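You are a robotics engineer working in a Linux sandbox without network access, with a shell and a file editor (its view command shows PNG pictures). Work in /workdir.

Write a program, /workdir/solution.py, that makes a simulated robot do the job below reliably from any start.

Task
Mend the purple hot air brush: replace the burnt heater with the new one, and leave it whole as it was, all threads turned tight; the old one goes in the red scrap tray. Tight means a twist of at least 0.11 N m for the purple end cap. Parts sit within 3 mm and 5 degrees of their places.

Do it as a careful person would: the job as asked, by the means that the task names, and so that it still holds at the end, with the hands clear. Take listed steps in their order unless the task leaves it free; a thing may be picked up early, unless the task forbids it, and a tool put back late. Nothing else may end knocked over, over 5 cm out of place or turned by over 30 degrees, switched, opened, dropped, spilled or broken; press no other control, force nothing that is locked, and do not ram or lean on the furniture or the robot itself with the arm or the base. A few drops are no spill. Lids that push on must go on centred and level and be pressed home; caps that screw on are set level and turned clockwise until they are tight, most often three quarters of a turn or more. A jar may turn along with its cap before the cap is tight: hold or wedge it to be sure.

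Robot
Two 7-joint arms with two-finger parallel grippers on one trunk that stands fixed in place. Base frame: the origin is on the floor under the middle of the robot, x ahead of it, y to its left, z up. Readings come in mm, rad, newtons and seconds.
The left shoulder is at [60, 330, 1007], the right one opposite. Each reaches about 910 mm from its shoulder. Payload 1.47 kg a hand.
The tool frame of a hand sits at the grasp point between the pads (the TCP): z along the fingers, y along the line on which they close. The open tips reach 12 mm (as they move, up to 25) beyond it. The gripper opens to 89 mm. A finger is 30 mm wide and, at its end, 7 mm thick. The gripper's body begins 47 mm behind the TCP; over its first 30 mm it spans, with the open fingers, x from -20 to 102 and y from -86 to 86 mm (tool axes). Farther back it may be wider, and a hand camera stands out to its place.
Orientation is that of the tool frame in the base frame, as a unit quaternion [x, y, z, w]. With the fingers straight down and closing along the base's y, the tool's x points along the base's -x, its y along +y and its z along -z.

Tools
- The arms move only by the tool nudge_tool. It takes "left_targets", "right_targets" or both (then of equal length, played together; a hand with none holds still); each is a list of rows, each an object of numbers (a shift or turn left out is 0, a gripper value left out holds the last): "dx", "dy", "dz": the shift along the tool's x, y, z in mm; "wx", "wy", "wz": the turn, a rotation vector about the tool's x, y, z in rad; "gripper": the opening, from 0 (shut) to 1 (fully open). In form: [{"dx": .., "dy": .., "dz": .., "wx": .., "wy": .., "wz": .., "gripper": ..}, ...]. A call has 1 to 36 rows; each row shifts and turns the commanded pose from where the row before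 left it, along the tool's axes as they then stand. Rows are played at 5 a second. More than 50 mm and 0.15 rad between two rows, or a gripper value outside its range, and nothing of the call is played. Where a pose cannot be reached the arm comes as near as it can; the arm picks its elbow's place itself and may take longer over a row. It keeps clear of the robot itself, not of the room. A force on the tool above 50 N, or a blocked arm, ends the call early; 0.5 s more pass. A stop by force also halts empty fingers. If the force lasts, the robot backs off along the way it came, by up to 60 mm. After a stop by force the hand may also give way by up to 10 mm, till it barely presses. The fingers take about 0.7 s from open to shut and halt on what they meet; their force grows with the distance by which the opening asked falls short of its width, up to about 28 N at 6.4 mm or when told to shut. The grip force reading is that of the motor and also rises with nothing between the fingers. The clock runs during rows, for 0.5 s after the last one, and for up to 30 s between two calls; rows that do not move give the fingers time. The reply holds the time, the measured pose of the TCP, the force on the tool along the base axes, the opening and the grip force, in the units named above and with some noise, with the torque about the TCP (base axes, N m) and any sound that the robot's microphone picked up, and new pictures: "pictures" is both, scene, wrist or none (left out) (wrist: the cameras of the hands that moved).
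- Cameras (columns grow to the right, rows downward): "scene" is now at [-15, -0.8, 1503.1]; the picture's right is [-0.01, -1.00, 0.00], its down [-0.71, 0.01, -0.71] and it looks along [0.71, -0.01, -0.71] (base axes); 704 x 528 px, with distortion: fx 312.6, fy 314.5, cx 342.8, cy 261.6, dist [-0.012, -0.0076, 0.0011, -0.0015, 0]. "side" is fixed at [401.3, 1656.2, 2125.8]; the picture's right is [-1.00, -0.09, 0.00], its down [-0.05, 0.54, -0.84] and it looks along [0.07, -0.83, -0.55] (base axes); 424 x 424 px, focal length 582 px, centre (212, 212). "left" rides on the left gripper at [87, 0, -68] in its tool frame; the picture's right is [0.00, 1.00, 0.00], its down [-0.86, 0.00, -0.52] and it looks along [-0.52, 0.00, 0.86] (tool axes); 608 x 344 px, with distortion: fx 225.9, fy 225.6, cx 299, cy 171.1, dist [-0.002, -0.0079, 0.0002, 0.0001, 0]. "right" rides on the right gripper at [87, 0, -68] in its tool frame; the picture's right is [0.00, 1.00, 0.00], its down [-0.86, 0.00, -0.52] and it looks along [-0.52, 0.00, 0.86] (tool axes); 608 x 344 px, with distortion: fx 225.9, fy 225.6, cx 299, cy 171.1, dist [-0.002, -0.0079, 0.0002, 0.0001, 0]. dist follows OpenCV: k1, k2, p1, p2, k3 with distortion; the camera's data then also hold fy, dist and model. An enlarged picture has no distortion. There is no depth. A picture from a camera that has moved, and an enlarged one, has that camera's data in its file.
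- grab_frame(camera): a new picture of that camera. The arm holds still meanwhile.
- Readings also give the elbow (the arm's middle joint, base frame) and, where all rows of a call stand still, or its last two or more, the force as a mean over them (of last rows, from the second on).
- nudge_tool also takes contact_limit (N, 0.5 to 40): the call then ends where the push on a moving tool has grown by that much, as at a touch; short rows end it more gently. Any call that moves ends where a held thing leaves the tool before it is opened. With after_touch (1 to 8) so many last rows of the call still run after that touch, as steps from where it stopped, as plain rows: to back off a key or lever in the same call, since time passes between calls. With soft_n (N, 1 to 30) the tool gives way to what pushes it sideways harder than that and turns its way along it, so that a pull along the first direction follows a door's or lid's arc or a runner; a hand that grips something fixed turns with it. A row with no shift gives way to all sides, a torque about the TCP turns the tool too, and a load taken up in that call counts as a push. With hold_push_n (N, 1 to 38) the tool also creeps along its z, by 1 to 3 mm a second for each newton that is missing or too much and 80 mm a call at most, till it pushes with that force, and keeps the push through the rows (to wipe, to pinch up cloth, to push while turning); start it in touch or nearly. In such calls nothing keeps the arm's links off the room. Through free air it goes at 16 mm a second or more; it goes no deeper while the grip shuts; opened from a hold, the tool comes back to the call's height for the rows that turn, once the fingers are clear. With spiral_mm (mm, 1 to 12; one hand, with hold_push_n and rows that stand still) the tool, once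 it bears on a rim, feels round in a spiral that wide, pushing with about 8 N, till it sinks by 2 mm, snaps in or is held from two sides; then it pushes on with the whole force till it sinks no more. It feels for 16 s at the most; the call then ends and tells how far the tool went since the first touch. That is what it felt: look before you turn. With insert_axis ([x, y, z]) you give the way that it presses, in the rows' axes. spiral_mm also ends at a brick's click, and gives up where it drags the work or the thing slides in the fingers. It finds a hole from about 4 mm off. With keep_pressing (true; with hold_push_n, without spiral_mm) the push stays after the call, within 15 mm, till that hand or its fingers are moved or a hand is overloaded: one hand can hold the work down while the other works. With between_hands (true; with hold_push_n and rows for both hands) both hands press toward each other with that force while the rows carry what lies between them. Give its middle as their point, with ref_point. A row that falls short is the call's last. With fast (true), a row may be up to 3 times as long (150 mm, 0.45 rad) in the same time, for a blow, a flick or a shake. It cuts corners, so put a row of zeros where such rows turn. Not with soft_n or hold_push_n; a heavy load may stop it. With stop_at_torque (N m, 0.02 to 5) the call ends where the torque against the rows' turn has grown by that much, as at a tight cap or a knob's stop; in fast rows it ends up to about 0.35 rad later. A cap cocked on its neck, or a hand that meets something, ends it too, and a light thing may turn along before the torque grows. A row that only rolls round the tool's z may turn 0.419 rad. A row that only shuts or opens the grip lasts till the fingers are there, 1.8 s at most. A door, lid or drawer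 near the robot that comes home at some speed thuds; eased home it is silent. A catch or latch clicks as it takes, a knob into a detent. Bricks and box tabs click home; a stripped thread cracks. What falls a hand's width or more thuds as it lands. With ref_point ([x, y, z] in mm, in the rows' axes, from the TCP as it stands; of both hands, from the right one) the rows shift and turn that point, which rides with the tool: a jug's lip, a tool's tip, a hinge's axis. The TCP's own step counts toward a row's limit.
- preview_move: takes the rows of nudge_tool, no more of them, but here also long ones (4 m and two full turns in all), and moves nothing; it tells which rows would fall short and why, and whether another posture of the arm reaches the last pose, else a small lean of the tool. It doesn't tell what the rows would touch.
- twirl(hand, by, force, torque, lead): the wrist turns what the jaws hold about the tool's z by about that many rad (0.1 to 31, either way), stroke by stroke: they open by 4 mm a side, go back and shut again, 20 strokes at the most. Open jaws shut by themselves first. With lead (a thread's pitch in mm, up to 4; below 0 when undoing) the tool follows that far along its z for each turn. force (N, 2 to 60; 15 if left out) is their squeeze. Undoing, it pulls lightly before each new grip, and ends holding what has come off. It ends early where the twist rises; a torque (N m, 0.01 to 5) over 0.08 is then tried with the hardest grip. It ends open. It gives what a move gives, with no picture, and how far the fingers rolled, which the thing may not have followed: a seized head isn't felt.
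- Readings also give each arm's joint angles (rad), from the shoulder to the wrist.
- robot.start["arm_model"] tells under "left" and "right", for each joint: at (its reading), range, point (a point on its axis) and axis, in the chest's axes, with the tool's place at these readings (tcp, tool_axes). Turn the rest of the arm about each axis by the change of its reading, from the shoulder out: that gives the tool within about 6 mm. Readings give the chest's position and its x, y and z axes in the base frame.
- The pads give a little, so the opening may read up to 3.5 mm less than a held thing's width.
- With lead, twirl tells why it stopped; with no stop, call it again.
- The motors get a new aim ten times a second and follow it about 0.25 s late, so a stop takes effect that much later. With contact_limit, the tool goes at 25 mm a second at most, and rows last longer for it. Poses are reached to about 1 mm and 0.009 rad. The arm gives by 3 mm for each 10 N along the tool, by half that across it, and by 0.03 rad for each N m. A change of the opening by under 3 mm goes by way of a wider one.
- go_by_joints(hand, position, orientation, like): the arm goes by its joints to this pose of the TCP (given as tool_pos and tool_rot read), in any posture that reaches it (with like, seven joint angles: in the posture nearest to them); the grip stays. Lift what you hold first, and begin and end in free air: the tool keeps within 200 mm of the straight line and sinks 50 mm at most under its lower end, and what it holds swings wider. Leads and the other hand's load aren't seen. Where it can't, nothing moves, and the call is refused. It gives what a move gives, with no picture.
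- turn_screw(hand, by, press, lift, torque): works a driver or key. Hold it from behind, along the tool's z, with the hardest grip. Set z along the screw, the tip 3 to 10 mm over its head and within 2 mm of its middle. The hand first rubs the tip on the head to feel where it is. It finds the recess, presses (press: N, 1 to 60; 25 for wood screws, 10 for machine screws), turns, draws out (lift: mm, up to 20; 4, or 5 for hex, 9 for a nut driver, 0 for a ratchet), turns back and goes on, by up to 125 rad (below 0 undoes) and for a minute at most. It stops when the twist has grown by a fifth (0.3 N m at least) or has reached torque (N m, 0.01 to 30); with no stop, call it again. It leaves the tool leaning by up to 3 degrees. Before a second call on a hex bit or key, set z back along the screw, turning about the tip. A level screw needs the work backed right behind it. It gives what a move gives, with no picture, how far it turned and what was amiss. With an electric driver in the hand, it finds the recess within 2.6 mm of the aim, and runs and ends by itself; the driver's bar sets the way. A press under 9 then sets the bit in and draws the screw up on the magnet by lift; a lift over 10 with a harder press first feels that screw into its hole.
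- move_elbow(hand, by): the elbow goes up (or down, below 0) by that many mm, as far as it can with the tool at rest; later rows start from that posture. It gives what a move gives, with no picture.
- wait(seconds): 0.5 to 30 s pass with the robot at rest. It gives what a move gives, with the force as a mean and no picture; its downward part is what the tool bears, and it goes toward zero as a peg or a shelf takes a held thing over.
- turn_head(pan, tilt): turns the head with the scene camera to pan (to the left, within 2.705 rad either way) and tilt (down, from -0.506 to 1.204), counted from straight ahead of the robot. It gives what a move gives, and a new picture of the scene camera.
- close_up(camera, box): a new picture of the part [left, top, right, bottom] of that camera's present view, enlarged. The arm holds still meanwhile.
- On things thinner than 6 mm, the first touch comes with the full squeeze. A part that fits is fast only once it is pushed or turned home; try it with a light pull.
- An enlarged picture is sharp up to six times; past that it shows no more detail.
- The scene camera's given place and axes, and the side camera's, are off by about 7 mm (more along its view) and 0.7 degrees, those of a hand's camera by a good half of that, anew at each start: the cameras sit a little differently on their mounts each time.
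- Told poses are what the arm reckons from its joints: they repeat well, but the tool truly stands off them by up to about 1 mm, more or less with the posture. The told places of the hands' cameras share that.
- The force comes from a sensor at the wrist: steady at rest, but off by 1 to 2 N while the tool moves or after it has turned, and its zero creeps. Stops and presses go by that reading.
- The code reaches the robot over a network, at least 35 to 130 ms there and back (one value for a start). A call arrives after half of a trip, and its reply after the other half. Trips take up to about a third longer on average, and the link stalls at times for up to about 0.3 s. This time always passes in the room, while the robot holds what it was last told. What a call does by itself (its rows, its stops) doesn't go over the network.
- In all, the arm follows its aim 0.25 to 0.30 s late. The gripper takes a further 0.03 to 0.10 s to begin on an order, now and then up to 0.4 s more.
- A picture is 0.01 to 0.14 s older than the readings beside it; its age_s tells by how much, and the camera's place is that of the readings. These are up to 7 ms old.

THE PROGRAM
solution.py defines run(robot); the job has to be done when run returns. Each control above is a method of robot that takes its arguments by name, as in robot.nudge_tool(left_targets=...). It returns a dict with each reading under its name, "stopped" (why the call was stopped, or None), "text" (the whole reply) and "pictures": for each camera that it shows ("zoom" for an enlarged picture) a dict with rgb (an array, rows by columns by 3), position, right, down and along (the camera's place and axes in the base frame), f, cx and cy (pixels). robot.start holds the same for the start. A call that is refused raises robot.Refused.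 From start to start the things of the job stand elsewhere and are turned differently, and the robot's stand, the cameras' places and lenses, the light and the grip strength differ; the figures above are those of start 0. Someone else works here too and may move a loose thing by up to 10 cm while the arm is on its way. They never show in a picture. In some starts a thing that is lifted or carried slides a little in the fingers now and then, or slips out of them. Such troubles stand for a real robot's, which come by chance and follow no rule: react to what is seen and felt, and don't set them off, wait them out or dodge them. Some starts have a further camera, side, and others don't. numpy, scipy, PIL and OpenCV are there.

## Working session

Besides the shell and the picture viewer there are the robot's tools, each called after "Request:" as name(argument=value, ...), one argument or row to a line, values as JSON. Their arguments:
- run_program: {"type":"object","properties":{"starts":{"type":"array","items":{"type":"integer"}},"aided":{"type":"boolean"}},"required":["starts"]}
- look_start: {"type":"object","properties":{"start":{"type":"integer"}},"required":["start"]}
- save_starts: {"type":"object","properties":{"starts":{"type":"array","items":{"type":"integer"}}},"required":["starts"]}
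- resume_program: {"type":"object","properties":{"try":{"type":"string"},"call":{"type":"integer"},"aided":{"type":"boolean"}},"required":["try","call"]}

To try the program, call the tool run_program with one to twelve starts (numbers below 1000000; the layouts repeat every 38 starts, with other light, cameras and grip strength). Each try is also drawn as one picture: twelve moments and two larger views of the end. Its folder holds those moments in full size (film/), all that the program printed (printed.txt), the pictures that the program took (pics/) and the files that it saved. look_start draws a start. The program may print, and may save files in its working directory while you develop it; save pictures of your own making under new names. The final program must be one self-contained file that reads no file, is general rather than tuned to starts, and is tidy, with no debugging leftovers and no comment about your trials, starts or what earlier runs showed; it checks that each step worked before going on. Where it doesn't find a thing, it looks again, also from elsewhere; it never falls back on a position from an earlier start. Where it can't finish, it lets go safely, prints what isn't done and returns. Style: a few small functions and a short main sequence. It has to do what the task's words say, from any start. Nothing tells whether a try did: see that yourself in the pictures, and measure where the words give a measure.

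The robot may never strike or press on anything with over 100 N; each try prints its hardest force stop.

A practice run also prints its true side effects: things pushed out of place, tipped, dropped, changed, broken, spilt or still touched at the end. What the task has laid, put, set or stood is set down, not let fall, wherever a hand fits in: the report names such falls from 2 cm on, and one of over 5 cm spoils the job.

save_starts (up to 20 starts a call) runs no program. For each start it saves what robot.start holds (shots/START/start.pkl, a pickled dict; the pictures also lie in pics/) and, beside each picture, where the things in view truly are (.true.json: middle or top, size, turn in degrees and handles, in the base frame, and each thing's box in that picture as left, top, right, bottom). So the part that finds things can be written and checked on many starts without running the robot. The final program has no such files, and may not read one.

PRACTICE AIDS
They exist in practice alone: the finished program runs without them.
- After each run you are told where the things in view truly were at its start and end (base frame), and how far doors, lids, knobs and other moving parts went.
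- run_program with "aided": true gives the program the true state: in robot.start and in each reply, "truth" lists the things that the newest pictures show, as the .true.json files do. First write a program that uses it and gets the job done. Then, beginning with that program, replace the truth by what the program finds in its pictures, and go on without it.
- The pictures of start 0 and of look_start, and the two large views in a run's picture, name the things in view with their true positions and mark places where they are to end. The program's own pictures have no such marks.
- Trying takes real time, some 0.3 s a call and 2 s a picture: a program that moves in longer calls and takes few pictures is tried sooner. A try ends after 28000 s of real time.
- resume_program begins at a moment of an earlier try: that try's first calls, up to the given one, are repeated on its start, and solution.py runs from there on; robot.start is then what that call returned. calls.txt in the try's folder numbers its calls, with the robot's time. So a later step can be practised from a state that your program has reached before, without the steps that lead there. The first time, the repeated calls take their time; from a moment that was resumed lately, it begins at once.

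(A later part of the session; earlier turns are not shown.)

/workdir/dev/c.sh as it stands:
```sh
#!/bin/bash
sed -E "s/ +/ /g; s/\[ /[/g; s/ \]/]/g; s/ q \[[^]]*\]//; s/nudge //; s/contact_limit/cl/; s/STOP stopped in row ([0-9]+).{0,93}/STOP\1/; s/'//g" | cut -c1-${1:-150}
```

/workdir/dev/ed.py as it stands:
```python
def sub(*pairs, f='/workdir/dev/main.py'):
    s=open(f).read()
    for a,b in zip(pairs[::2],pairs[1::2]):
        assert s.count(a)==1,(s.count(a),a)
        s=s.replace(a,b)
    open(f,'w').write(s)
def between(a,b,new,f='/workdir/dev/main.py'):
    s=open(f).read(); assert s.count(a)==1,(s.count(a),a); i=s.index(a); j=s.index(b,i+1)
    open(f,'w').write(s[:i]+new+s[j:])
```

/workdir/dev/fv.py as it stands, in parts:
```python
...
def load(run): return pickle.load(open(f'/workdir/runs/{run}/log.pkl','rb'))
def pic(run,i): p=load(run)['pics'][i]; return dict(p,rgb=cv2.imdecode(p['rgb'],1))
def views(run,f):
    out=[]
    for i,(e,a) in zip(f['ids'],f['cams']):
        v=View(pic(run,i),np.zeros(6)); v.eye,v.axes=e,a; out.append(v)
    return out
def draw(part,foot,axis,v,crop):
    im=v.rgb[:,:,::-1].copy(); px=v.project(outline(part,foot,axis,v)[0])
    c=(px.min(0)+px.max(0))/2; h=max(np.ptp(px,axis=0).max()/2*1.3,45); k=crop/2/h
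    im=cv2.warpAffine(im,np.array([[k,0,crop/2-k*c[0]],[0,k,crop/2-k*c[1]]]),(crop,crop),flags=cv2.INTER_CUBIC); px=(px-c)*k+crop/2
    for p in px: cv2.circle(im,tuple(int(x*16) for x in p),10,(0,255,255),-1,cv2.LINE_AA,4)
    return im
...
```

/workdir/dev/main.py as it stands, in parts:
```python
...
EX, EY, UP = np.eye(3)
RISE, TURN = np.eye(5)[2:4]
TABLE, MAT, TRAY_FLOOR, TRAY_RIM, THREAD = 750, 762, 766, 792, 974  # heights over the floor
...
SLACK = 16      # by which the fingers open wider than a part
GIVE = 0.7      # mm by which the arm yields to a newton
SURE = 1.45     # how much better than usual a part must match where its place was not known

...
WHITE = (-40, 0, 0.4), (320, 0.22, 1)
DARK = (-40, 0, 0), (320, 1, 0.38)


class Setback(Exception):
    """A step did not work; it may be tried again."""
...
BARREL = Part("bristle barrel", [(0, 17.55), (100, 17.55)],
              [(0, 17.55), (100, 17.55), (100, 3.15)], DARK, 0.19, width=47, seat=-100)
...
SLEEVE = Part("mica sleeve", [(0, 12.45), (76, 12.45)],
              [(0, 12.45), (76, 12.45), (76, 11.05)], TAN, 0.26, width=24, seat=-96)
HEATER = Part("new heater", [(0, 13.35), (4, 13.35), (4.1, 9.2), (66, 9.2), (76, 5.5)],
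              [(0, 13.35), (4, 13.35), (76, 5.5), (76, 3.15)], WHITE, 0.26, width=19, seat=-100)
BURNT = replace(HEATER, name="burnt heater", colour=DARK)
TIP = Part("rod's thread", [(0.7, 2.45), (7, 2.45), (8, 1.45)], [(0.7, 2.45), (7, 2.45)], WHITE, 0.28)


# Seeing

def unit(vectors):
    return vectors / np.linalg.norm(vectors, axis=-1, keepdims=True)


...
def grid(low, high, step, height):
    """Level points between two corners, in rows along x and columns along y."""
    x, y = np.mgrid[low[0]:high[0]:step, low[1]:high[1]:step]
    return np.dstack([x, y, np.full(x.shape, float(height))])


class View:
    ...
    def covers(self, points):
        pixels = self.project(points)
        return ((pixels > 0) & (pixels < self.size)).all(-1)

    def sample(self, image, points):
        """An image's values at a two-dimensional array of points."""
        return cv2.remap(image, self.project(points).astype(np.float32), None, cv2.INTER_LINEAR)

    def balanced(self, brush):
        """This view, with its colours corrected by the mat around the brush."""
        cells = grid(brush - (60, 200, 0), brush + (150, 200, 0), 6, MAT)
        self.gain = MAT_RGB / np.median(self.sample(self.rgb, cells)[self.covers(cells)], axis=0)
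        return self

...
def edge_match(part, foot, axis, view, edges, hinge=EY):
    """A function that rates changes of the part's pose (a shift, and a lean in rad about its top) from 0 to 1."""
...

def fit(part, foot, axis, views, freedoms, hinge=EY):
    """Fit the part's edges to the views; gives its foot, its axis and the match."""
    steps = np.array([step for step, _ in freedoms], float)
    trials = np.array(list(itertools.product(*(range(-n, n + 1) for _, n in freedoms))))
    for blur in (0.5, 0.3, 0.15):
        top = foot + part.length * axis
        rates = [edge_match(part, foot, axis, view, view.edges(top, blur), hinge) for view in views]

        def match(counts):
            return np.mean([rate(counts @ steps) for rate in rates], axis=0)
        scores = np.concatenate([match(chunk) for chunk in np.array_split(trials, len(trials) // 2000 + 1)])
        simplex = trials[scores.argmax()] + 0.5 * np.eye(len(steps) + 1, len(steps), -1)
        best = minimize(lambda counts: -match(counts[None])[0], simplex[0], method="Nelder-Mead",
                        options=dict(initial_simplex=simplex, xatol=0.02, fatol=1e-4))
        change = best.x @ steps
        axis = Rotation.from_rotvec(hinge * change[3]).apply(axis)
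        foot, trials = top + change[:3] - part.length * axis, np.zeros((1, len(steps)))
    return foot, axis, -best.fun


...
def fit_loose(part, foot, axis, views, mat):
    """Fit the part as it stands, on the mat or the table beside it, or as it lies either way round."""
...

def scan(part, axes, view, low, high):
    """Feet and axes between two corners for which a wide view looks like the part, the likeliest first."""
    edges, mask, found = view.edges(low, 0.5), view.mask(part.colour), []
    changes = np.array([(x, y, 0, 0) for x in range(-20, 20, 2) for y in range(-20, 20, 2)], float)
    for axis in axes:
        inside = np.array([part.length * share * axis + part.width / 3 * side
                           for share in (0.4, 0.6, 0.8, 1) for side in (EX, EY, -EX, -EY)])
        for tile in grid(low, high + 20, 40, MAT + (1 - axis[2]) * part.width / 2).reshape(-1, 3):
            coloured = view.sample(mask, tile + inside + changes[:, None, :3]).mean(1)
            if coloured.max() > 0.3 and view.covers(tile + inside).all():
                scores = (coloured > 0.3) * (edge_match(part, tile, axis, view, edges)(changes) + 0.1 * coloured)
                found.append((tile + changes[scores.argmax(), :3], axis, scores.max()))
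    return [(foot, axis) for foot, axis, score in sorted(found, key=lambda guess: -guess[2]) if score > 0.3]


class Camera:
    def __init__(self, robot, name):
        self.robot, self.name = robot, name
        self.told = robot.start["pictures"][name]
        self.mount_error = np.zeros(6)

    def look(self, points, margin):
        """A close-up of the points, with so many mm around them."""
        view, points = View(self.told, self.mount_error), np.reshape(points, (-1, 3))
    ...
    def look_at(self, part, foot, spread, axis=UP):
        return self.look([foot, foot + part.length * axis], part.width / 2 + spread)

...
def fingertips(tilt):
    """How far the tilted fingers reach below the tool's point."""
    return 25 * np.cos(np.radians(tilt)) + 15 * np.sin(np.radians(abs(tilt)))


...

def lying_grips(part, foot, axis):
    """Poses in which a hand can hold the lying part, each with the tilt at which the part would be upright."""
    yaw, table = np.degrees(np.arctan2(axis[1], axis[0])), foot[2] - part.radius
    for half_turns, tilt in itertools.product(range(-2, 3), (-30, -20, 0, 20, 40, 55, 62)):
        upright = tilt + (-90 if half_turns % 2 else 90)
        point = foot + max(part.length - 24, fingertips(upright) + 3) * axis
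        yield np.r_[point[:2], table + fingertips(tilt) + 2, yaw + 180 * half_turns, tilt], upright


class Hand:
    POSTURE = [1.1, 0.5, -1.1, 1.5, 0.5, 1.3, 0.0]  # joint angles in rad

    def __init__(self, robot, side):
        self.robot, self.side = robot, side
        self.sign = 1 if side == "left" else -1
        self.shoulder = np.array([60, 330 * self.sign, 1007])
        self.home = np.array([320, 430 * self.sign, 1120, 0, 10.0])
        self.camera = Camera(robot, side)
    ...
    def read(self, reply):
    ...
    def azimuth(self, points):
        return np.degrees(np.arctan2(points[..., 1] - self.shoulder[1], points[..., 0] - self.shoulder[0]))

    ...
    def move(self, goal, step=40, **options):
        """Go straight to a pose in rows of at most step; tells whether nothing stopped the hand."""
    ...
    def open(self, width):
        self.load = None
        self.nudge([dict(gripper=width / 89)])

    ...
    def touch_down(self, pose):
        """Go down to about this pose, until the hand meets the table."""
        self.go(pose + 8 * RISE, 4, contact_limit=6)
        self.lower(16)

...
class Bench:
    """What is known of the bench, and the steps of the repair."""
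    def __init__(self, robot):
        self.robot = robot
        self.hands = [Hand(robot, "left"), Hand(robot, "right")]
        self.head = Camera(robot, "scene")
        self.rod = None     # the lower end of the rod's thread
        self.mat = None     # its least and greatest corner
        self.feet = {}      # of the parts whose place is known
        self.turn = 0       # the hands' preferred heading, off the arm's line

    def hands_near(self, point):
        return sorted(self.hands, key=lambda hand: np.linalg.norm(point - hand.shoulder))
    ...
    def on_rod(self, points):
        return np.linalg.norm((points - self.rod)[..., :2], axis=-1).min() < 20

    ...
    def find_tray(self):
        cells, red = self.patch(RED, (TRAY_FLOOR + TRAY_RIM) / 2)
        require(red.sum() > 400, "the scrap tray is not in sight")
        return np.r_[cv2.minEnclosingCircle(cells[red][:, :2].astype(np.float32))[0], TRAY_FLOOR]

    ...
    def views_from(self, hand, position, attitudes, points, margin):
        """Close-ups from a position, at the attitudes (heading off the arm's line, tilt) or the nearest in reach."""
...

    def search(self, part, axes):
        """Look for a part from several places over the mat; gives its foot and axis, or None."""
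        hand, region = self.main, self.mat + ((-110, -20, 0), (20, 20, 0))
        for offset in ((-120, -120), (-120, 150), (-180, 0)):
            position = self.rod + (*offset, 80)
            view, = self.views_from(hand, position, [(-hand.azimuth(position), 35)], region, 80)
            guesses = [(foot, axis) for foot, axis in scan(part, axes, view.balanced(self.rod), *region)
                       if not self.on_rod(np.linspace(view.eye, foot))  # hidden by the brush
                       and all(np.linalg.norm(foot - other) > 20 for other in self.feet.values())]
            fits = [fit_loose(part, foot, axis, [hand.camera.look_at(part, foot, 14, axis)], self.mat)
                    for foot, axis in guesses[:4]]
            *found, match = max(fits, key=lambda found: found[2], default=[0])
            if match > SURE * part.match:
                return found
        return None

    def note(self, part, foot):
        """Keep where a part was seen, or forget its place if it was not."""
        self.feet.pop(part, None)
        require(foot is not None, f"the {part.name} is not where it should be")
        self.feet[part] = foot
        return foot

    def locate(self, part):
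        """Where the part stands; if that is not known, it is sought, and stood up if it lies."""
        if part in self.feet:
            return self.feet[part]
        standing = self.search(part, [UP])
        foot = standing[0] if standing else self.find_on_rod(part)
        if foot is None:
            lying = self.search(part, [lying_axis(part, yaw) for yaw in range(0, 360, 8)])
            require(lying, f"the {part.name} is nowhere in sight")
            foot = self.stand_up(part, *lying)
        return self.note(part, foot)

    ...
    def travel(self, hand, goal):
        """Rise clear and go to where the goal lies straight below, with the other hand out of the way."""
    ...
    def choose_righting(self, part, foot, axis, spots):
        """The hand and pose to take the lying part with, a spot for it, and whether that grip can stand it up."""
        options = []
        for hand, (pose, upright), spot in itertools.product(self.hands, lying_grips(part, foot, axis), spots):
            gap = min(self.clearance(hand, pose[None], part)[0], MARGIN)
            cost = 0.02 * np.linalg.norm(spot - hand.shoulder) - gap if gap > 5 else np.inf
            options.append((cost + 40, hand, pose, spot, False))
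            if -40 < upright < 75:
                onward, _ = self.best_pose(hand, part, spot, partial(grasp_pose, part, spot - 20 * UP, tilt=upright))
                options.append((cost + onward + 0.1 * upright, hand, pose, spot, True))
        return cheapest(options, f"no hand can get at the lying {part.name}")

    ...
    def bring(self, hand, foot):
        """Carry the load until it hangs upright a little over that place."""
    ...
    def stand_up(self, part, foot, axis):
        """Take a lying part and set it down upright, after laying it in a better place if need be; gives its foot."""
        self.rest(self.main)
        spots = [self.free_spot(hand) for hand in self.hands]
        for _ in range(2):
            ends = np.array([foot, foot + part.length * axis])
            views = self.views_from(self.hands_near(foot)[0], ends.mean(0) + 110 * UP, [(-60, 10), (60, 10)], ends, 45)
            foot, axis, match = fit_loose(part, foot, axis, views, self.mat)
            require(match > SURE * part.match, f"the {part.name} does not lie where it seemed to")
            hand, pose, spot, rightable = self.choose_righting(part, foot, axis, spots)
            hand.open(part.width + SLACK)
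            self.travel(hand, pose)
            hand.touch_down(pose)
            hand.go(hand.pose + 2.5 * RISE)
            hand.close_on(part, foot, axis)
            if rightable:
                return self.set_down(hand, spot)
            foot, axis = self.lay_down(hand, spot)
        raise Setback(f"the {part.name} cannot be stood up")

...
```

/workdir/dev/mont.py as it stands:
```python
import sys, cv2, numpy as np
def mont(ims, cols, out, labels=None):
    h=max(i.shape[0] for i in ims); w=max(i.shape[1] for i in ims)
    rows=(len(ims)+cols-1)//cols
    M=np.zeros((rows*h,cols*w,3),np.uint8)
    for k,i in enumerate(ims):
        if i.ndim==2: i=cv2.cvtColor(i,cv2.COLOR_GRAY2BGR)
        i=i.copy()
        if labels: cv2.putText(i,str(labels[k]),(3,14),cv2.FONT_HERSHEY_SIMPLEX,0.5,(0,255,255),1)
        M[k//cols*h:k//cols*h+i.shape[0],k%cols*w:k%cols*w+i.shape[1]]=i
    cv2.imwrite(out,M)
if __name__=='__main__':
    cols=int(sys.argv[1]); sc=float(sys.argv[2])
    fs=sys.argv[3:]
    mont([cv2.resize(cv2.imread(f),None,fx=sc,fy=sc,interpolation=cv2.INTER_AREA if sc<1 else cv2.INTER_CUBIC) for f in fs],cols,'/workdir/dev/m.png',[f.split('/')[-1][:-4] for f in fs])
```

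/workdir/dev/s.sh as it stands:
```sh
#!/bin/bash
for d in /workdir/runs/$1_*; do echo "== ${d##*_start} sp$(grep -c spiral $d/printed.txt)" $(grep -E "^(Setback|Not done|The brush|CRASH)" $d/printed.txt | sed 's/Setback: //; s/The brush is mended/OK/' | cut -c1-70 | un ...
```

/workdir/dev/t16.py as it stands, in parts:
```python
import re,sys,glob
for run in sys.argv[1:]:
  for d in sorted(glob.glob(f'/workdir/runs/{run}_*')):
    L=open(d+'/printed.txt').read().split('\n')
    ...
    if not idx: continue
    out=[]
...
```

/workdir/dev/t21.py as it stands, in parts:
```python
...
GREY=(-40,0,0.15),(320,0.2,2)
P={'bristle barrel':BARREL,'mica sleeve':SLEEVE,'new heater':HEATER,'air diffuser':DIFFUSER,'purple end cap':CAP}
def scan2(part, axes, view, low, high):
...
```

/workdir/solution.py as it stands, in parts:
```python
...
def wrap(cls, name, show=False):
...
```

View /workdir/dev/m.png

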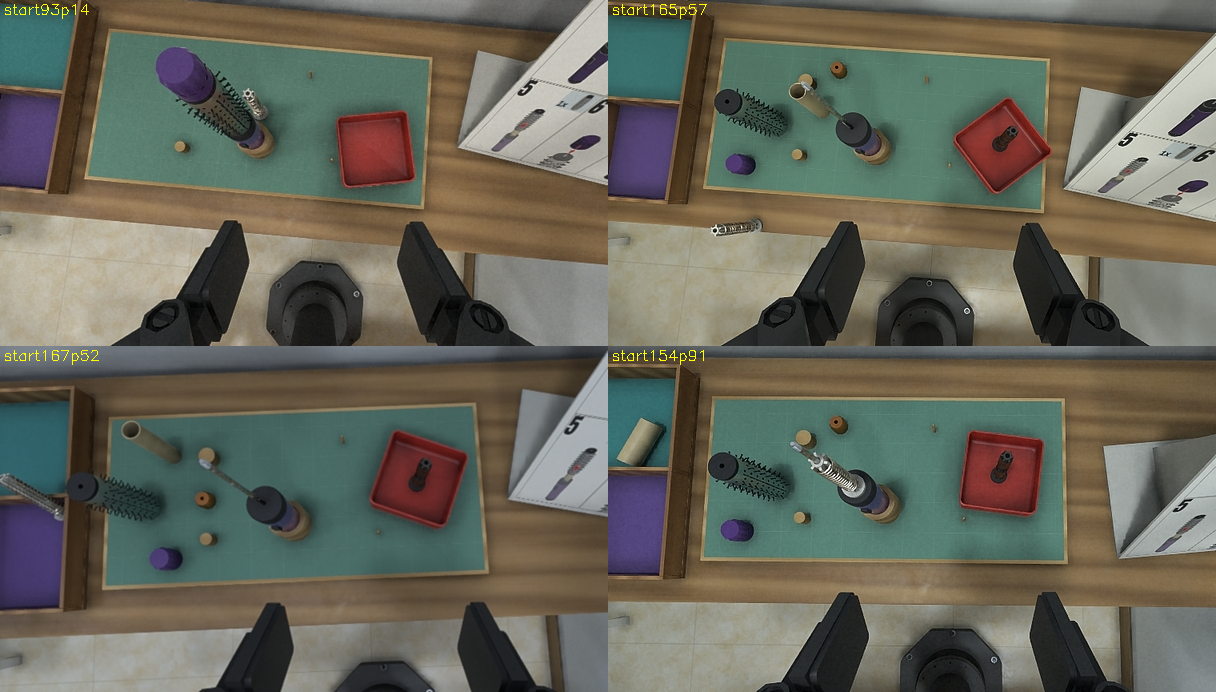

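```bash
cd /workdir && python3 - <<'E'
import sys; sys.path.insert(0,'dev')
from ed import *
between('def scan(','class Camera:','''def scan(part, axes, view, low, high):
    """Feet, axes and scores where a wide view looks like the part between two corners, the likeliest first."""
    edges, mask, found = view.edges(low, 0.5), view.mask(part.colour), []
    changes = np.array([(x, y, 0, 0) for x in range(-20, 20, 2) for y in range(-20, 20, 2)], float)
    probes = np.array([(along, aside) for aside in (-0.25, 0.25, -0.9, 0.9) for along in (0.2, 0.4, 0.6, 0.8, 0.95)])
    for axis in axes:
        for tile in grid(low, high + 20, 40, MAT + (1 - axis[2]) * part.width / 2).reshape(-1, 3):
            points = tile + probes @ (part.length * axis, part.width * unit(np.cross(axis, view.eye - tile)))
            inside, beside = view.sample(mask, points + changes[:, None, :3]).reshape(len(changes), 2, -1).mean(2).T
            if inside.max() > 0.35 and view.covers(points).all():
                scores = (inside > 0.35) * (edge_match(part, tile, axis, view, edges)(changes) + (inside - beside) / 4)
                found.append((tile + changes[scores.argmax(), :3], axis, scores.max()))
    return sorted((guess for guess in found if guess[2] > 0.4), key=lambda guess: -guess[2])


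''')
between('    def search(self','    def note(self','''    def search(self, part, axes):
        """Look for a part from several places over the mat; gives its foot and axis, or None."""
        hand, region = self.main, self.mat + ((-110, -20, 0), (20, 20, 0))
        for offset in itertools.islice(self.lookouts, len(LOOKOUTS)):
            position = self.rod + offset
            view, = self.views_from(hand, position, [(-hand.azimuth(position), 35)], region, 80)
            guesses = [(foot, axis, score) for foot, axis, score in scan(part, axes, view.balanced(self.rod), *region)
                       if not self.on_rod(np.linspace(view.eye, foot))  # hidden by the brush
                       and all(np.linalg.norm(foot - other) > 20 for other in self.feet.values())]
            found = []
            for foot, axis, score in guesses[:4]:
                foot, axis, match = fit_loose(part, foot, axis, [hand.camera.look_at(part, foot, 14, axis)], self.mat)
                if match > SURE * part.match:
                    found.append((foot, axis, score + match))
            if found:
                return max(found, key=lambda guess: guess[2])[:2]
        return None

''')
sub('''SURE = 1.45 ''','''LOOKOUTS = (-120, -120, 80), (-120, 150, 80), (-180, 0, 80)  # where a hand searches from, counted from the rod
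SURE = 1.45 ''',
'''        self.turn = 0       # the hands' preferred heading, off the arm's line
''','''        self.turn = 0       # the hands' preferred heading, off the arm's line
        self.lookouts = itertools.cycle(LOOKOUTS)
''')
E
cat > dev/t22.py <<'E'
import sys; sys.path.insert(0,'/workdir/dev')
from fv import *
ims=[];L=[]
for run in ('025_start161','025_start163','025_start165'):
    n=0
    for k,f in enumerate(load(run)['fits']):
        if f['part']=='bristle barrel' and abs(f['axis'][2])<.5:
            t=pic(run,f['ids'][-1])['truth'].get('bristle barrel')
            if not t or np.linalg.norm(f['foot']+50*f['axis']-t['centre'])>25 or (n and f['ids']==last): continue
            last=f['ids']; n+=1
            if n>4: break
            V=views(run,f); o=[]
            for part in (BARREL,replace(BARREL,rims=BARREL.rims+[(97,17.55)])):
                for foot,axis in ((f['foot'],f['axis']),(f['foot']+100*f['axis'],-f['axis'])):
                    r=fit(part,foot,axis,V,f['freedoms'],UP); o.append(r)
            print(run,k,len(V),[round(x[2],2) for x in o])
            b=max(o[2:],key=lambda x:x[2]); ims.append(draw(part,*b[:2],V[0],300)); L.append(f'{run[9:]} {k}')
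mont(ims,4,'/workdir/dev/m.png',L)
E
python3 dev/t22.py
```

```text
Traceback (most recent call last):
  File "/workdir/dev/t22.py", line 18, in <module>
    mont(ims,4,'/workdir/dev/m.png',L)
    ~~~~^^^^^^^^^^^^^^^^^^^^^^^^^^^^^^
  File "/workdir/dev/mont.py", line 3, in mont
    h=max(i.shape[0] for i in ims); w=max(i.shape[1] for i in ims)
ValueError: max() iterable argument is empty
```

View /workdir/dev/m.png

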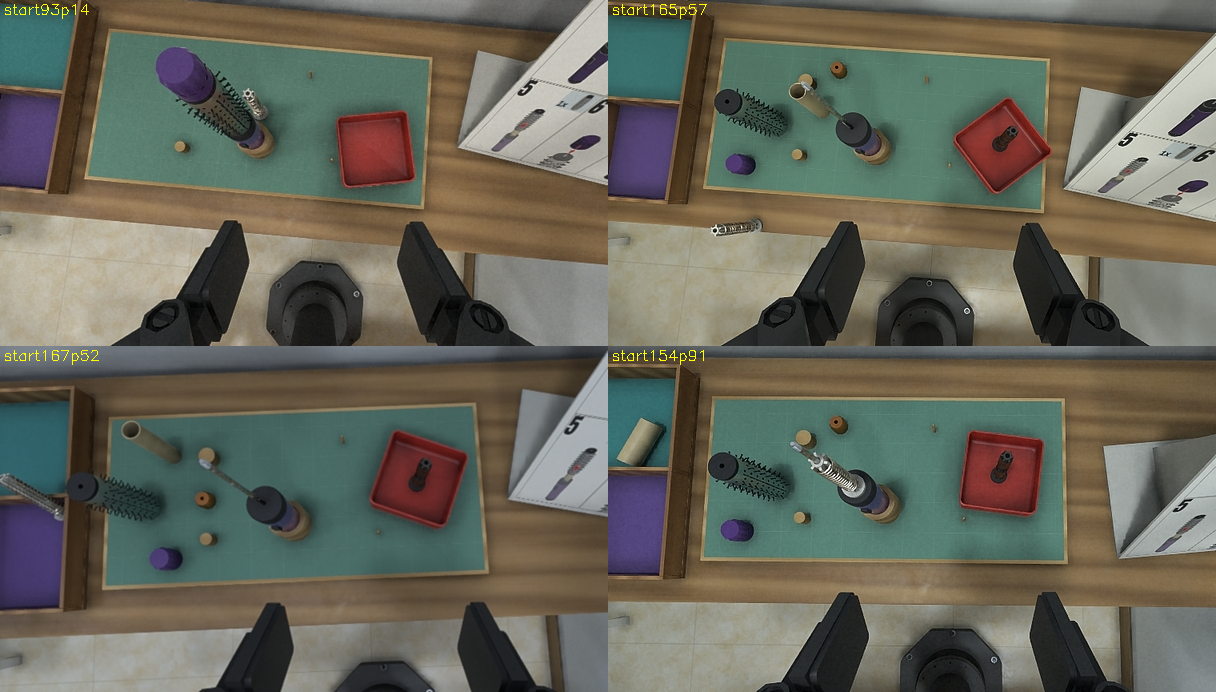

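```bash
cd /workdir && python3 - <<'E'
import sys; sys.path.insert(0,'dev')
from ed import *
sub('''DARK = (-40, 0, 0), (320, 1, 0.38)
''','''GREY = (-40, 0, 0.15), (320, 0.2, 2)
DARK = (-40, 0, 0), (320, 1, 0.38)
''','''WHITE, 0.28)
''','''WHITE, 0.28)
# The shiny barrel mirrors the mat while it stands. Lying, it is grey, with a dark ring at its top.
LYING = {BARREL: replace(BARREL, colour=GREY, rims=BARREL.rims + [(97, 17.55)])}
''','''self.search(part, [lying_axis''','''self.search(LYING.get(part, part), [lying_axis''',
'''fit_loose(part, foot, axis, views, self.mat)''','''fit_loose(LYING.get(part, part), foot, axis, views, self.mat)''')
E
cat > dev/x5.py <<'E'

DONE = set()
def topple(s, hand):
    part = hand.load
    if not hasattr(s, 'rng'):
        s.rng = np.random.default_rng(int(s.robot.start['left_tool_pos'][0] * 10)); s.victim = (BARREL, BARREL, SLEEVE, HEATER)[s.rng.integers(4)]
    if part is not s.victim or DONE: return
    DONE.add(part); tray = s.tray
    while True:
        spot = s.rng.uniform(s.mat[0] + (70, 110, 0), s.mat[1] - (70, 110, 0))
        if 90 < np.linalg.norm((spot - s.rod)[:2]) < 220 and np.linalg.norm(spot - tray) > 130 and all(np.linalg.norm((spot - f)[:2]) > 70 for f in s.feet.values()): break
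    s.bring(hand, spot + 25 * UP)
    pose = hand.pose; pose[4] += 22 * s.rng.choice([-1, 1]); pose[3] += s.rng.uniform(-30, 30)
    hand.move(pose); hand.open(part.width + SLACK)
    hand.move(hand.pose + 100 * RISE)
    raise Setback('X ' + part.name)
_thread = Bench.thread
def thread(s, hand):
    if hand.load is HEATER: topple(s, hand)
    _thread(s, hand)
Bench.thread = thread
_set = Bench.set_down
def set_down(s, hand, spot):
    if hand.load is not HEATER: topple(s, hand)
    return _set(s, hand, spot)
Bench.set_down = set_down
_survey = Bench.survey
def survey(s): _survey(s); s.tray = s.find_tray()
Bench.survey = survey
wrap(Bench, 'choose_righting', lambda s, o: (o[0].side, *o[1:]))
wrap(Hand, 'wring', lambda s, o: o)
E
dev/b.sh dev/x5.py; cat dev/b.sh; python3 -c "import ast;ast.parse(open('/workdir/solution.py').read())"; tail -3 solution.py; awk 'length>120' dev/main.py
```

```text
#!/bin/bash
cd /workdir; cat dev/main.py dev/hooks.py $@ > solution.py; python3 -c "import solution"
Bench.survey = survey
wrap(Bench, 'choose_righting', lambda s, o: (o[0].side, *o[1:]))
wrap(Hand, 'wring', lambda s, o: o)
```

Request:
run_program(
  starts=[204,228,229,231,233,235,236,238,239,241,244,246],
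  aided=true,
)

```text
start 204: the program ran to its end; ended at 774 s after 412 calls; force stops 0; side effects: none; picture: runs/027_start204/film.png
truly, at the start (base frame, mm): bristle barrel middle [520.0, 40.0, 924.0], turned -90.0 degrees; new heater middle [515.0, -35.0, 800.0], turned -158.0 degrees; purple end cap middle [520.0, 40.0, 987.0], turned -90.0 degrees; scrap top [625.0, -180.0, 766.0], turned -90.0 degrees; purple brush handle middle [519.0, 40.0, 872.0], turned -90.0 degrees
truly, at the end (base frame, mm): bristle barrel middle [521.0, 41.0, 931.0], turned -92.0 degrees; new heater middle [521.0, 40.0, 919.0], turned 142.0 degrees; purple end cap middle [521.0, 40.0, 993.0], turned 27.0 degrees; burnt heater middle [630.0, -179.0, 804.0], turned -175.0 degrees; scrap top [625.0, -180.0, 766.0], turned -90.0 degrees; brush leaflet middle [578.0, -563.0, 883.0], turned -83.0 degrees

start 228: the program ran to its end; ended at 952 s after 561 calls; force stops 0; side effects: none; picture: runs/027_start228/film.png
truly, at the start (base frame, mm): bristle barrel middle [570.0, 90.0, 924.0], turned -90.0 degrees; new heater middle [644.0, 48.0, 800.0], turned 112.0 degrees; purple end cap middle [570.0, 90.0, 987.0], turned -90.0 degrees; scrap top [675.0, -130.0, 766.0], turned -90.0 degrees; purple brush handle middle [569.0, 90.0, 872.0], turned -90.0 degrees
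truly, at the end (base frame, mm): mica sleeve middle [526.0, 185.0, 800.0], turned -90.0 degrees; air diffuser middle [709.0, 169.0, 769.0], turned -125.0 degrees; bristle barrel middle [606.0, 262.0, 812.0], turned -90.0 degrees; new heater middle [636.0, 39.0, 773.0], turned 63.0 degrees; purple end cap middle [533.0, 317.0, 774.0], turned 44.0 degrees; burnt heater middle [675.0, -131.0, 804.0], turned 165.0 degrees; scrap top [675.0, -130.0, 766.0], turned -90.0 degrees

start 229: the program ran to its end; ended at 750 s after 428 calls; force stops 0; side effects: none; picture: runs/027_start229/film.png
truly, at the start (base frame, mm): bristle barrel middle [620.0, 140.0, 924.0], turned -90.0 degrees; new heater middle [557.0, 11.0, 800.0], turned 168.0 degrees; purple end cap middle [620.0, 140.0, 987.0], turned -90.0 degrees; scrap top [725.0, -80.0, 766.0], turned -90.0 degrees
truly, at the end (base frame, mm): bristle barrel middle [618.0, 138.0, 931.0], turned -90.0 degrees; new heater middle [618.0, 139.0, 919.0], turned 167.0 degrees; purple end cap middle [618.0, 139.0, 993.0], turned 26.0 degrees; burnt heater middle [730.0, -78.0, 804.0], turned -75.0 degrees; scrap top [723.0, -81.0, 766.0], turned -90.0 degrees; brush leaflet middle [665.0, -446.0, 883.0], turned -71.0 degrees

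start 231: the program ran to its end; ended at 760 s after 419 calls; force stops 0; side effects: none; picture: runs/027_start231/film.png
truly, at the start (base frame, mm): bristle barrel middle [620.0, 40.0, 924.0], turned -90.0 degrees; new heater middle [604.0, -32.0, 800.0], turned -106.0 degrees; purple end cap middle [620.0, 40.0, 987.0], turned -90.0 degrees; scrap top [725.0, -180.0, 766.0], turned -90.0 degrees
truly, at the end (base frame, mm): mica sleeve middle [619.0, 40.0, 920.0], turned -90.0 degrees; air diffuser middle [619.0, 40.0, 966.0], turned -90.0 degrees; bristle barrel middle [701.0, 340.0, 786.0], turned -110.0 degrees; new heater middle [604.0, -32.0, 800.0], turned -106.0 degrees; purple end cap middle [578.0, 272.0, 774.0], turned 45.0 degrees; scrap top [725.0, -180.0, 766.0], turned -90.0 degrees

start 233: the program ran to its end; ended at 774 s after 435 calls; force stops 0; side effects: none; picture: runs/027_start233/film.png
truly, at the start (base frame, mm): bristle barrel middle [570.0, 140.0, 924.0], turned -90.0 degrees; new heater middle [619.0, 209.0, 800.0], turned -84.0 degrees; purple end cap middle [570.0, 140.0, 987.0], turned -90.0 degrees; scrap top [602.0, -42.0, 766.0], turned -155.0 degrees
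truly, at the end (base frame, mm): bristle barrel middle [567.0, 141.0, 931.0], turned -27.0 degrees; new heater middle [568.0, 141.0, 919.0], turned -50.0 degrees; purple end cap middle [568.0, 141.0, 993.0], turned 26.0 degrees; burnt heater middle [603.0, -41.0, 804.0], turned -180.0 degrees; scrap top [601.0, -42.0, 766.0], turned -155.0 degrees; brush leaflet middle [618.0, -410.0, 883.0], turned -75.0 degrees

start 235: the program ran to its end; ended at 757 s after 417 calls; force stops 0; side effects: none; picture: runs/027_start235/film.png
truly, at the start (base frame, mm): bristle barrel middle [570.0, 90.0, 924.0], turned -90.0 degrees; new heater middle [495.0, 146.0, 800.0], turned 102.0 degrees; purple end cap middle [570.0, 90.0, 987.0], turned -90.0 degrees; scrap top [624.0, -101.0, 766.0], turned 92.0 degrees
truly, at the end (base frame, mm): bristle barrel middle [568.0, 91.0, 931.0], turned -87.0 degrees; new heater middle [568.0, 90.0, 919.0], turned 117.0 degrees; purple end cap middle [567.0, 90.0, 993.0], turned 23.0 degrees; burnt heater middle [622.0, -102.0, 804.0], turned -170.0 degrees; scrap top [624.0, -101.0, 766.0], turned 92.0 degrees; brush leaflet middle [620.0, -468.0, 883.0], turned -76.0 degrees

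start 236: the program ran to its end; ended at 810 s after 448 calls; force stops 0; side effects: none; picture: runs/027_start236/film.png
truly, at the start (base frame, mm): bristle barrel middle [570.0, 40.0, 924.0], turned -90.0 degrees; new heater middle [620.0, 9.0, 800.0], turned -170.0 degrees; purple end cap middle [570.0, 40.0, 987.0], turned -90.0 degrees; scrap top [675.0, -180.0, 766.0], turned -90.0 degrees; purple brush handle middle [569.0, 40.0, 872.0], turned -90.0 degrees
truly, at the end (base frame, mm): bristle barrel middle [568.0, 40.0, 931.0], turned -91.0 degrees; new heater middle [569.0, 40.0, 919.0], turned 131.0 degrees; purple end cap middle [569.0, 41.0, 993.0], turned 22.0 degrees; burnt heater middle [678.0, -180.0, 804.0], turned -175.0 degrees; scrap top [675.0, -180.0, 766.0], turned -90.0 degrees

start 238: the program ran to its end; ended at 831 s after 472 calls; force stops 0; side effects: none; picture: runs/027_start238/film.png
truly, at the start (base frame, mm): bristle barrel middle [520.0, 90.0, 924.0], turned -90.0 degrees; new heater middle [363.0, -8.0, 759.0], turned -73.0 degrees; purple end cap middle [520.0, 90.0, 987.0], turned -90.0 degrees; scrap top [625.0, -130.0, 766.0], turned -90.0 degrees
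truly, at the end (base frame, mm): bristle barrel middle [522.0, 91.0, 930.0], turned -57.0 degrees; new heater middle [521.0, 91.0, 919.0], turned 169.0 degrees; purple end cap middle [522.0, 91.0, 993.0], turned 29.0 degrees; burnt heater middle [629.0, -133.0, 804.0], turned 165.0 degrees; scrap top [625.0, -130.0, 766.0], turned -90.0 degrees; brush leaflet middle [618.0, -470.0, 883.0], turned -103.0 degrees

start 239: the program ran to its end; ended at 770 s after 428 calls; force stops 0; side effects: none; picture: runs/027_start239/film.png
truly, at the start (base frame, mm): bristle barrel middle [670.0, 190.0, 924.0], turned -90.0 degrees; new heater middle [667.0, 258.0, 800.0], turned -45.0 degrees; purple end cap middle [670.0, 190.0, 987.0], turned -90.0 degrees; scrap top [775.0, -30.0, 766.0], turned -90.0 degrees
truly, at the end (base frame, mm): bristle barrel middle [669.0, 190.0, 931.0], turned -90.0 degrees; new heater middle [669.0, 191.0, 919.0], turned -6.0 degrees; purple end cap middle [669.0, 191.0, 993.0], turned 23.0 degrees; burnt heater middle [775.0, -31.0, 804.0], turned -170.0 degrees; scrap top [775.0, -30.0, 766.0], turned -90.0 degrees

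start 241: the program ran to its end; ended at 773 s after 423 calls; force stops 0; side effects: none; picture: runs/027_start241/film.png
truly, at the start (base frame, mm): bristle barrel middle [670.0, 90.0, 924.0], turned -90.0 degrees; new heater middle [717.0, 37.0, 800.0], turned -121.0 degrees; purple end cap middle [670.0, 90.0, 987.0], turned -90.0 degrees; scrap top [687.0, -125.0, 766.0], turned 131.0 degrees
truly, at the end (base frame, mm): bristle barrel middle [669.0, 91.0, 931.0], turned -83.0 degrees; new heater middle [670.0, 90.0, 919.0], turned 163.0 degrees; purple end cap middle [670.0, 91.0, 993.0], turned -23.0 degrees; burnt heater middle [688.0, -124.0, 804.0], turned -155.0 degrees; scrap top [687.0, -125.0, 766.0], turned 131.0 degrees

start 244: the program ran to its end; ended at 1194 s after 680 calls; force stops 0; side effects: none; picture: runs/027_start244/film.png
truly, at the start (base frame, mm): bristle barrel middle [520.0, 90.0, 924.0], turned -90.0 degrees; new heater middle [544.0, 157.0, 800.0], turned 63.0 degrees; purple end cap middle [520.0, 90.0, 987.0], turned -90.0 degrees; scrap top [601.0, -35.0, 766.0], turned 151.0 degrees
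truly, at the end (base frame, mm): bristle barrel middle [522.0, 89.0, 931.0], turned -90.0 degrees; new heater middle [521.0, 89.0, 919.0], turned 87.0 degrees; purple end cap middle [522.0, 89.0, 993.0], turned 21.0 degrees; burnt heater middle [605.0, -32.0, 804.0], turned -125.0 degrees; scrap top [601.0, -35.0, 766.0], turned 151.0 degrees; brush leaflet middle [576.0, -510.0, 883.0], turned -97.0 degrees

start 246: the program ran to its end; ended at 827 s after 451 calls; force stops 0; side effects: none; picture: runs/027_start246/film.png
truly, at the start (base frame, mm): bristle barrel middle [570.0, 90.0, 924.0], turned -90.0 degrees; new heater middle [589.0, 22.0, 800.0], turned -138.0 degrees; purple end cap middle [570.0, 90.0, 987.0], turned -90.0 degrees; scrap top [675.0, -130.0, 766.0], turned -90.0 degrees; purple brush handle middle [569.0, 90.0, 872.0], turned -90.0 degrees
truly, at the end (base frame, mm): bristle barrel middle [571.0, 90.0, 931.0], turned -91.0 degrees; new heater middle [571.0, 90.0, 919.0], turned -175.0 degrees; purple end cap middle [571.0, 91.0, 993.0], turned 22.0 degrees; burnt heater middle [674.0, -134.0, 804.0], turned 165.0 degrees; scrap top [675.0, -130.0, 766.0], turned -90.0 degrees
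```

```bash
cd /workdir && dev/s.sh 027; for d in runs/027_*; do echo ${d: -3} $(grep -h "r choose_right\|r wring" $d/printed.txt | sed -E 's/array//g; s/ r choose_righting//; s/(0\.[0-9]{2})[0-9]+/\1/' | dev/c.sh 100); done; python3 dev/t16.py 027 | cut -c1-4,60-
```

```text
== 204 sp0 X bristle barrel.|OK.|
== 228 sp0 X new heater.|7 no hand can get at the lying new heater.|Not done: put on the new heater; put on the mica sleeve; put on the ai|
== 229 sp0 X mica sleeve.|OK.|
== 231 sp0 X bristle barrel.|7 the left hand was stopped on its way.|Not done: take off the bristle barrel; take off the air diffuser; take|
== 233 sp0 X bristle barrel.|OK.|
== 235 sp0 X mica sleeve.|OK.|
== 236 sp0 X new heater.|OK.|
== 238 sp0 X bristle barrel.|OK.|
== 239 sp0 X mica sleeve.|OK.|
== 241 sp0 X bristle barrel.|OK.|
== 244 sp0 X mica sleeve.|the fingers missed the mica sleeve.|the left hand was stopped on its way.|the mica sleeve does not lie where it seemed to.|the left hand was stopped on its way.|OK.|
== 246 sp0 X new heater.|OK.|
204 r wring 0.21
228
229 r wring 0.0 r wring 0.22
231 (left, ([675.9, 348.5, 791.2, -20.9, 55.]), ([648. , 219.6, 762.]), True) (left, ([675.9, 348.4, 791.1, -20.6, 55.]), ([648.6, 219.3, 762.]), True) (left, ([676.1, 348.3, 790.4, -20.5, 55.]), ([648. , 219.9, 762.]), True) (left, ([675.2, 348.2, 790.4, -20.4, 55.]), ([648.8, 219.4, 762.]), True) (left, ([676. , 348.2, 791.2, -20.6, 55.]), ([648.1, 220. , 762.]), True) (left, ([675.6, 349.3, 789. , -20.6, 55.]), ([648.7, 220. , 762.]), True) (left, ([675.8, 348.5, 791. , -20.6, 55.]), ([648.3, 219.6, 762.]), True)
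233 r wring 0.01 r wring 0.22
235 r wring 0.29
236 r wring 0.01 r wring 0.25
238 (left, ([348.2, -7.8, 776.5, -0. , 55.]), ([474.8, 318.3, 762.]), True) r wring 0.0 r wring 0.19
239 r wring 0.0 r wring 0.26
241 r wring 0.0 r wring 0.22
244 (left, ([634.5, 259.3, 788.8, -49.1, 0.]), ([474.5, 185.6, 762.]), False) (left, ([634.3, 258.9, 788.5, -49.1, 0.]), ([474.7, 185.5, 762.]), False) (left, ([634. , 259.1, 788.3, -49.2, 0.]), ([474.4, 185.6, 762.]), False) (right, ([462.3, 189.8, 789. , -19.3, 55.]), ([486.4, -138.4, 762.]), True) r wring 0.0 r wring 0.3
246 r wring 0.22
204  r-20 o-22 o-10 -8 r-16 r-11 o-22 o-9 -8 S-19@97 o-8 -7 8 15 o-6
229 152 o0 1 o0 o-1 o2 4 S-7@112 o0 1 12 16 22 o0
233 151 o5 5 o4 o5 o3 4 S-4@111 o3 3 14 18 24 24 o1
235  o-2 0 r-1 r4 o-5 o-1 0 S-8@107 o-1 -1 9 13 20 28 o-1
236 161 o4 3 o3 o3 o1 5 S-7@101 o2 3 11 15 20 27 o2
238 @-161 o0 0 o0 o0 o0 7 S-10@101 o0 1 16 19 o0
239 S-8@-146 o2 4 o2 o3 o1 1 S-8@122 o1 1 11 16 22 27 o1
241  S-6@-154 o3 2 o3 o3 o2 0 S-6@113 o1 -1 12 15 20 23 o1
244 3 S-8@-162 o0 0 o0 o0 o0 0 S-8@106 o0 -1 12 14 18 30 o0
246  r3 r8 o0 o1 o2 4 S-7@108 o1 1 10 14 18 24 o2
```

```bash
cd /workdir && grep -B14 -m1 "stopped on its way" runs/027_start231/printed.txt | dev/c.sh 170; echo; grep -B4 -m1 "no hand can" runs/027_start228/printed.txt | dev/c.sh 170; echo;  grep -B4 -m1 "fingers missed" runs/027_start244/printed.txt | dev/c.sh 170; grep -m1 "sleeve l\[[0-9]*, .*k4" runs/027_start244/printed.txt | cut -c1-50
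```

```text
 m[254.3] l go_by n0 [320.3 429.6 1120.1 -0. 10.1] F [0.3 0.2 -0.3] Tz 0.0 w 80.0 
 m[255.1] l n1 {cl: 15} [320.2 429.5 1119.9 -0. 10.1] F [0. 0.1 0.1] Tz 0.0 w 80.0 
 r free_spot (array([648. , 219.6, 762.]), [725.0, -180.0, 766.0])
 r free_spot (array([580. , -188.4, 762.]), [725.0, -180.0, 766.0])
 m[256.1] l n1 [320.2 429.5 1119.9 -0. 10.1] F [-0.2 -0.1 0.1] Tz 0.0 w 80.0 
 m[259.9] l n12 [700.2 336.9 893.7 -59.2 10.] F [-0.1 -0.2 0.1] Tz 0.0 w 80.0 
 m[264.1] l n18 [699.7 336.6 894.1 60.7 10.2] F [-0.2 0.1 0.1] Tz -0.01 w 80.0 
 f39 bristle barrel l[46, 47] k4 [746.9 321.4 786.1] d [-0.3 2.2 2.] lean 0.5 s 0.49 err [-0.8 0.2 0.1] tilt 90 yaw -110.0
 f40 bristle barrel l[46, 47] k4 [656.5 355.4 784.9] d [3. 1.2 0.8] lean 0.1 s 0.34 err [2.3 -1.2 -1.1] tilt 90 yaw -110.0
 r choose_righting (left, array([675.9, 348.5, 791.2, -20.9, 55.]), array([648. , 219.6, 762.]), True)
 m[267.1] l n1 [699.7 336.7 894.1 60.6 10.2] F [-0.2 0.2 -0.1] Tz -0.01 w 63.3 
 m[271.3] l n11 [732.5 346.3 893.3 -13.7 19.1] F [-0.2 -0.1 -0.1] Tz 0.01 w 63.3 
 m[273.3] l n6 [675.3 348.9 889.7 -20.9 54.9] F [-0.5 -0.2 -0.3] Tz 0.05 w 63.3 
 m[278.7] l n23 {cl: 6} [676.9 349.2 806. -21.1 55.] F [0.1 0.4 1.1] Tz 0.0 w 63.3 STOP23 
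Setback: the left hand was stopped on its way.

 m[474.0] l n10 [643.2 35.6 905.4 -5.6 6.6] F [-0.1 -0.2 0.1] Tz 0.0 w 79.6 
 m[476.5] l n5 [635.1 36.6 886.8 22.8 4.9] F [0.2 0. -0.1] Tz 0.0 w 79.6 
 f63 new heater l[72, 73] k4 [669.7 21.2 774.6] d [1. 1.7 -1.7] lean 0.2 s 0.49 err [0. -0.3 -0.4] tilt 93 yaw 63.0
 f64 new heater l[72, 73] k4 [601.2 57.1 771.4] d [-0.1 2.8 -4.9] lean 1.0 s 0.31 err [-0.8 1.3 -3.7] tilt 93 yaw 63.0
Setback: no hand can get at the lying new heater.

 m[330.0] l n10 [524.1 88.5 1033.4 -27.7 20.] F [-0.4 -0.2 0.1] Tz 0.02 w 39.5 
 m[335.0] l n22 {cl: 6} [524. 88. 948.6 -27.5 20.] F [0.2 -0.5 0.] Tz 0.02 w 39.5 
 m[336.2] l n1 [524. 87.9 948.7 -27.3 19.9] F [0.2 0. 0.5] Tz 0.0 w 18.9 
 m[337.2] l n1 [524. 87.9 948.7 -27.3 19.9] F [0. 0.1 -0.2] Tz -0.01 w 39.9 
Setback: the fingers missed the mica sleeve.
 f64 mica sleeve l[76, 77] k4 [618.8 277.5 774.3] 
```

```bash
cd /workdir && python3 - <<'E'
import sys; sys.path.insert(0,'dev')
from ed import *
between('def lying_grips(','class Hand:','''def lying_grips(part, foot, axis):
    """Poses in which a hand can hold the lying part, each with the tilt at which it can stand the part up, or None."""
    yaw, table = np.degrees(np.arctan2(axis[1], axis[0])), foot[2] - part.radius
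    for half_turns, tilt in itertools.product(range(-2, 3), (-30, -20, 0, 20, 40, 55, 62)):
        upright = tilt + (-90 if half_turns % 2 else 90)
        for height in max(part.length - 24, fingertips(upright) + 3), part.length / 4:
            pose = np.r_[(foot + height * axis)[:2], table + fingertips(tilt) + 2, yaw + 180 * half_turns, tilt]
            yield pose, upright if -40 < upright < 75 and height > part.length / 2 else None


''')
sub('''            if -40 < upright < 75:
''','''            if upright is not None:
''','''            options.append((cost + 40, hand''','''            cost += 50 * sum(np.linalg.norm(pose - earlier) < 12 for earlier in self.tried)
            options.append((cost + 40 + 0.1 * abs(pose[4]), hand''',
'''            hand.open(part.width + SLACK)
            self.travel(hand, pose)
            hand.touch_down(pose)''','''            self.tried.append(pose)
            hand.open(part.width + SLACK)
            self.travel(hand, pose)
            hand.touch_down(pose)''',
'''        self.lookouts = ''','''        self.tried = []     # grips on lying parts
        self.lookouts = ''')
E
sed -i 's/pose\[4\] += 22 \*/pose[4] += 36 */' dev/x5.py; dev/b.sh dev/x5.py; awk 'length>120' dev/main.py
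```

```text
(no output)
```

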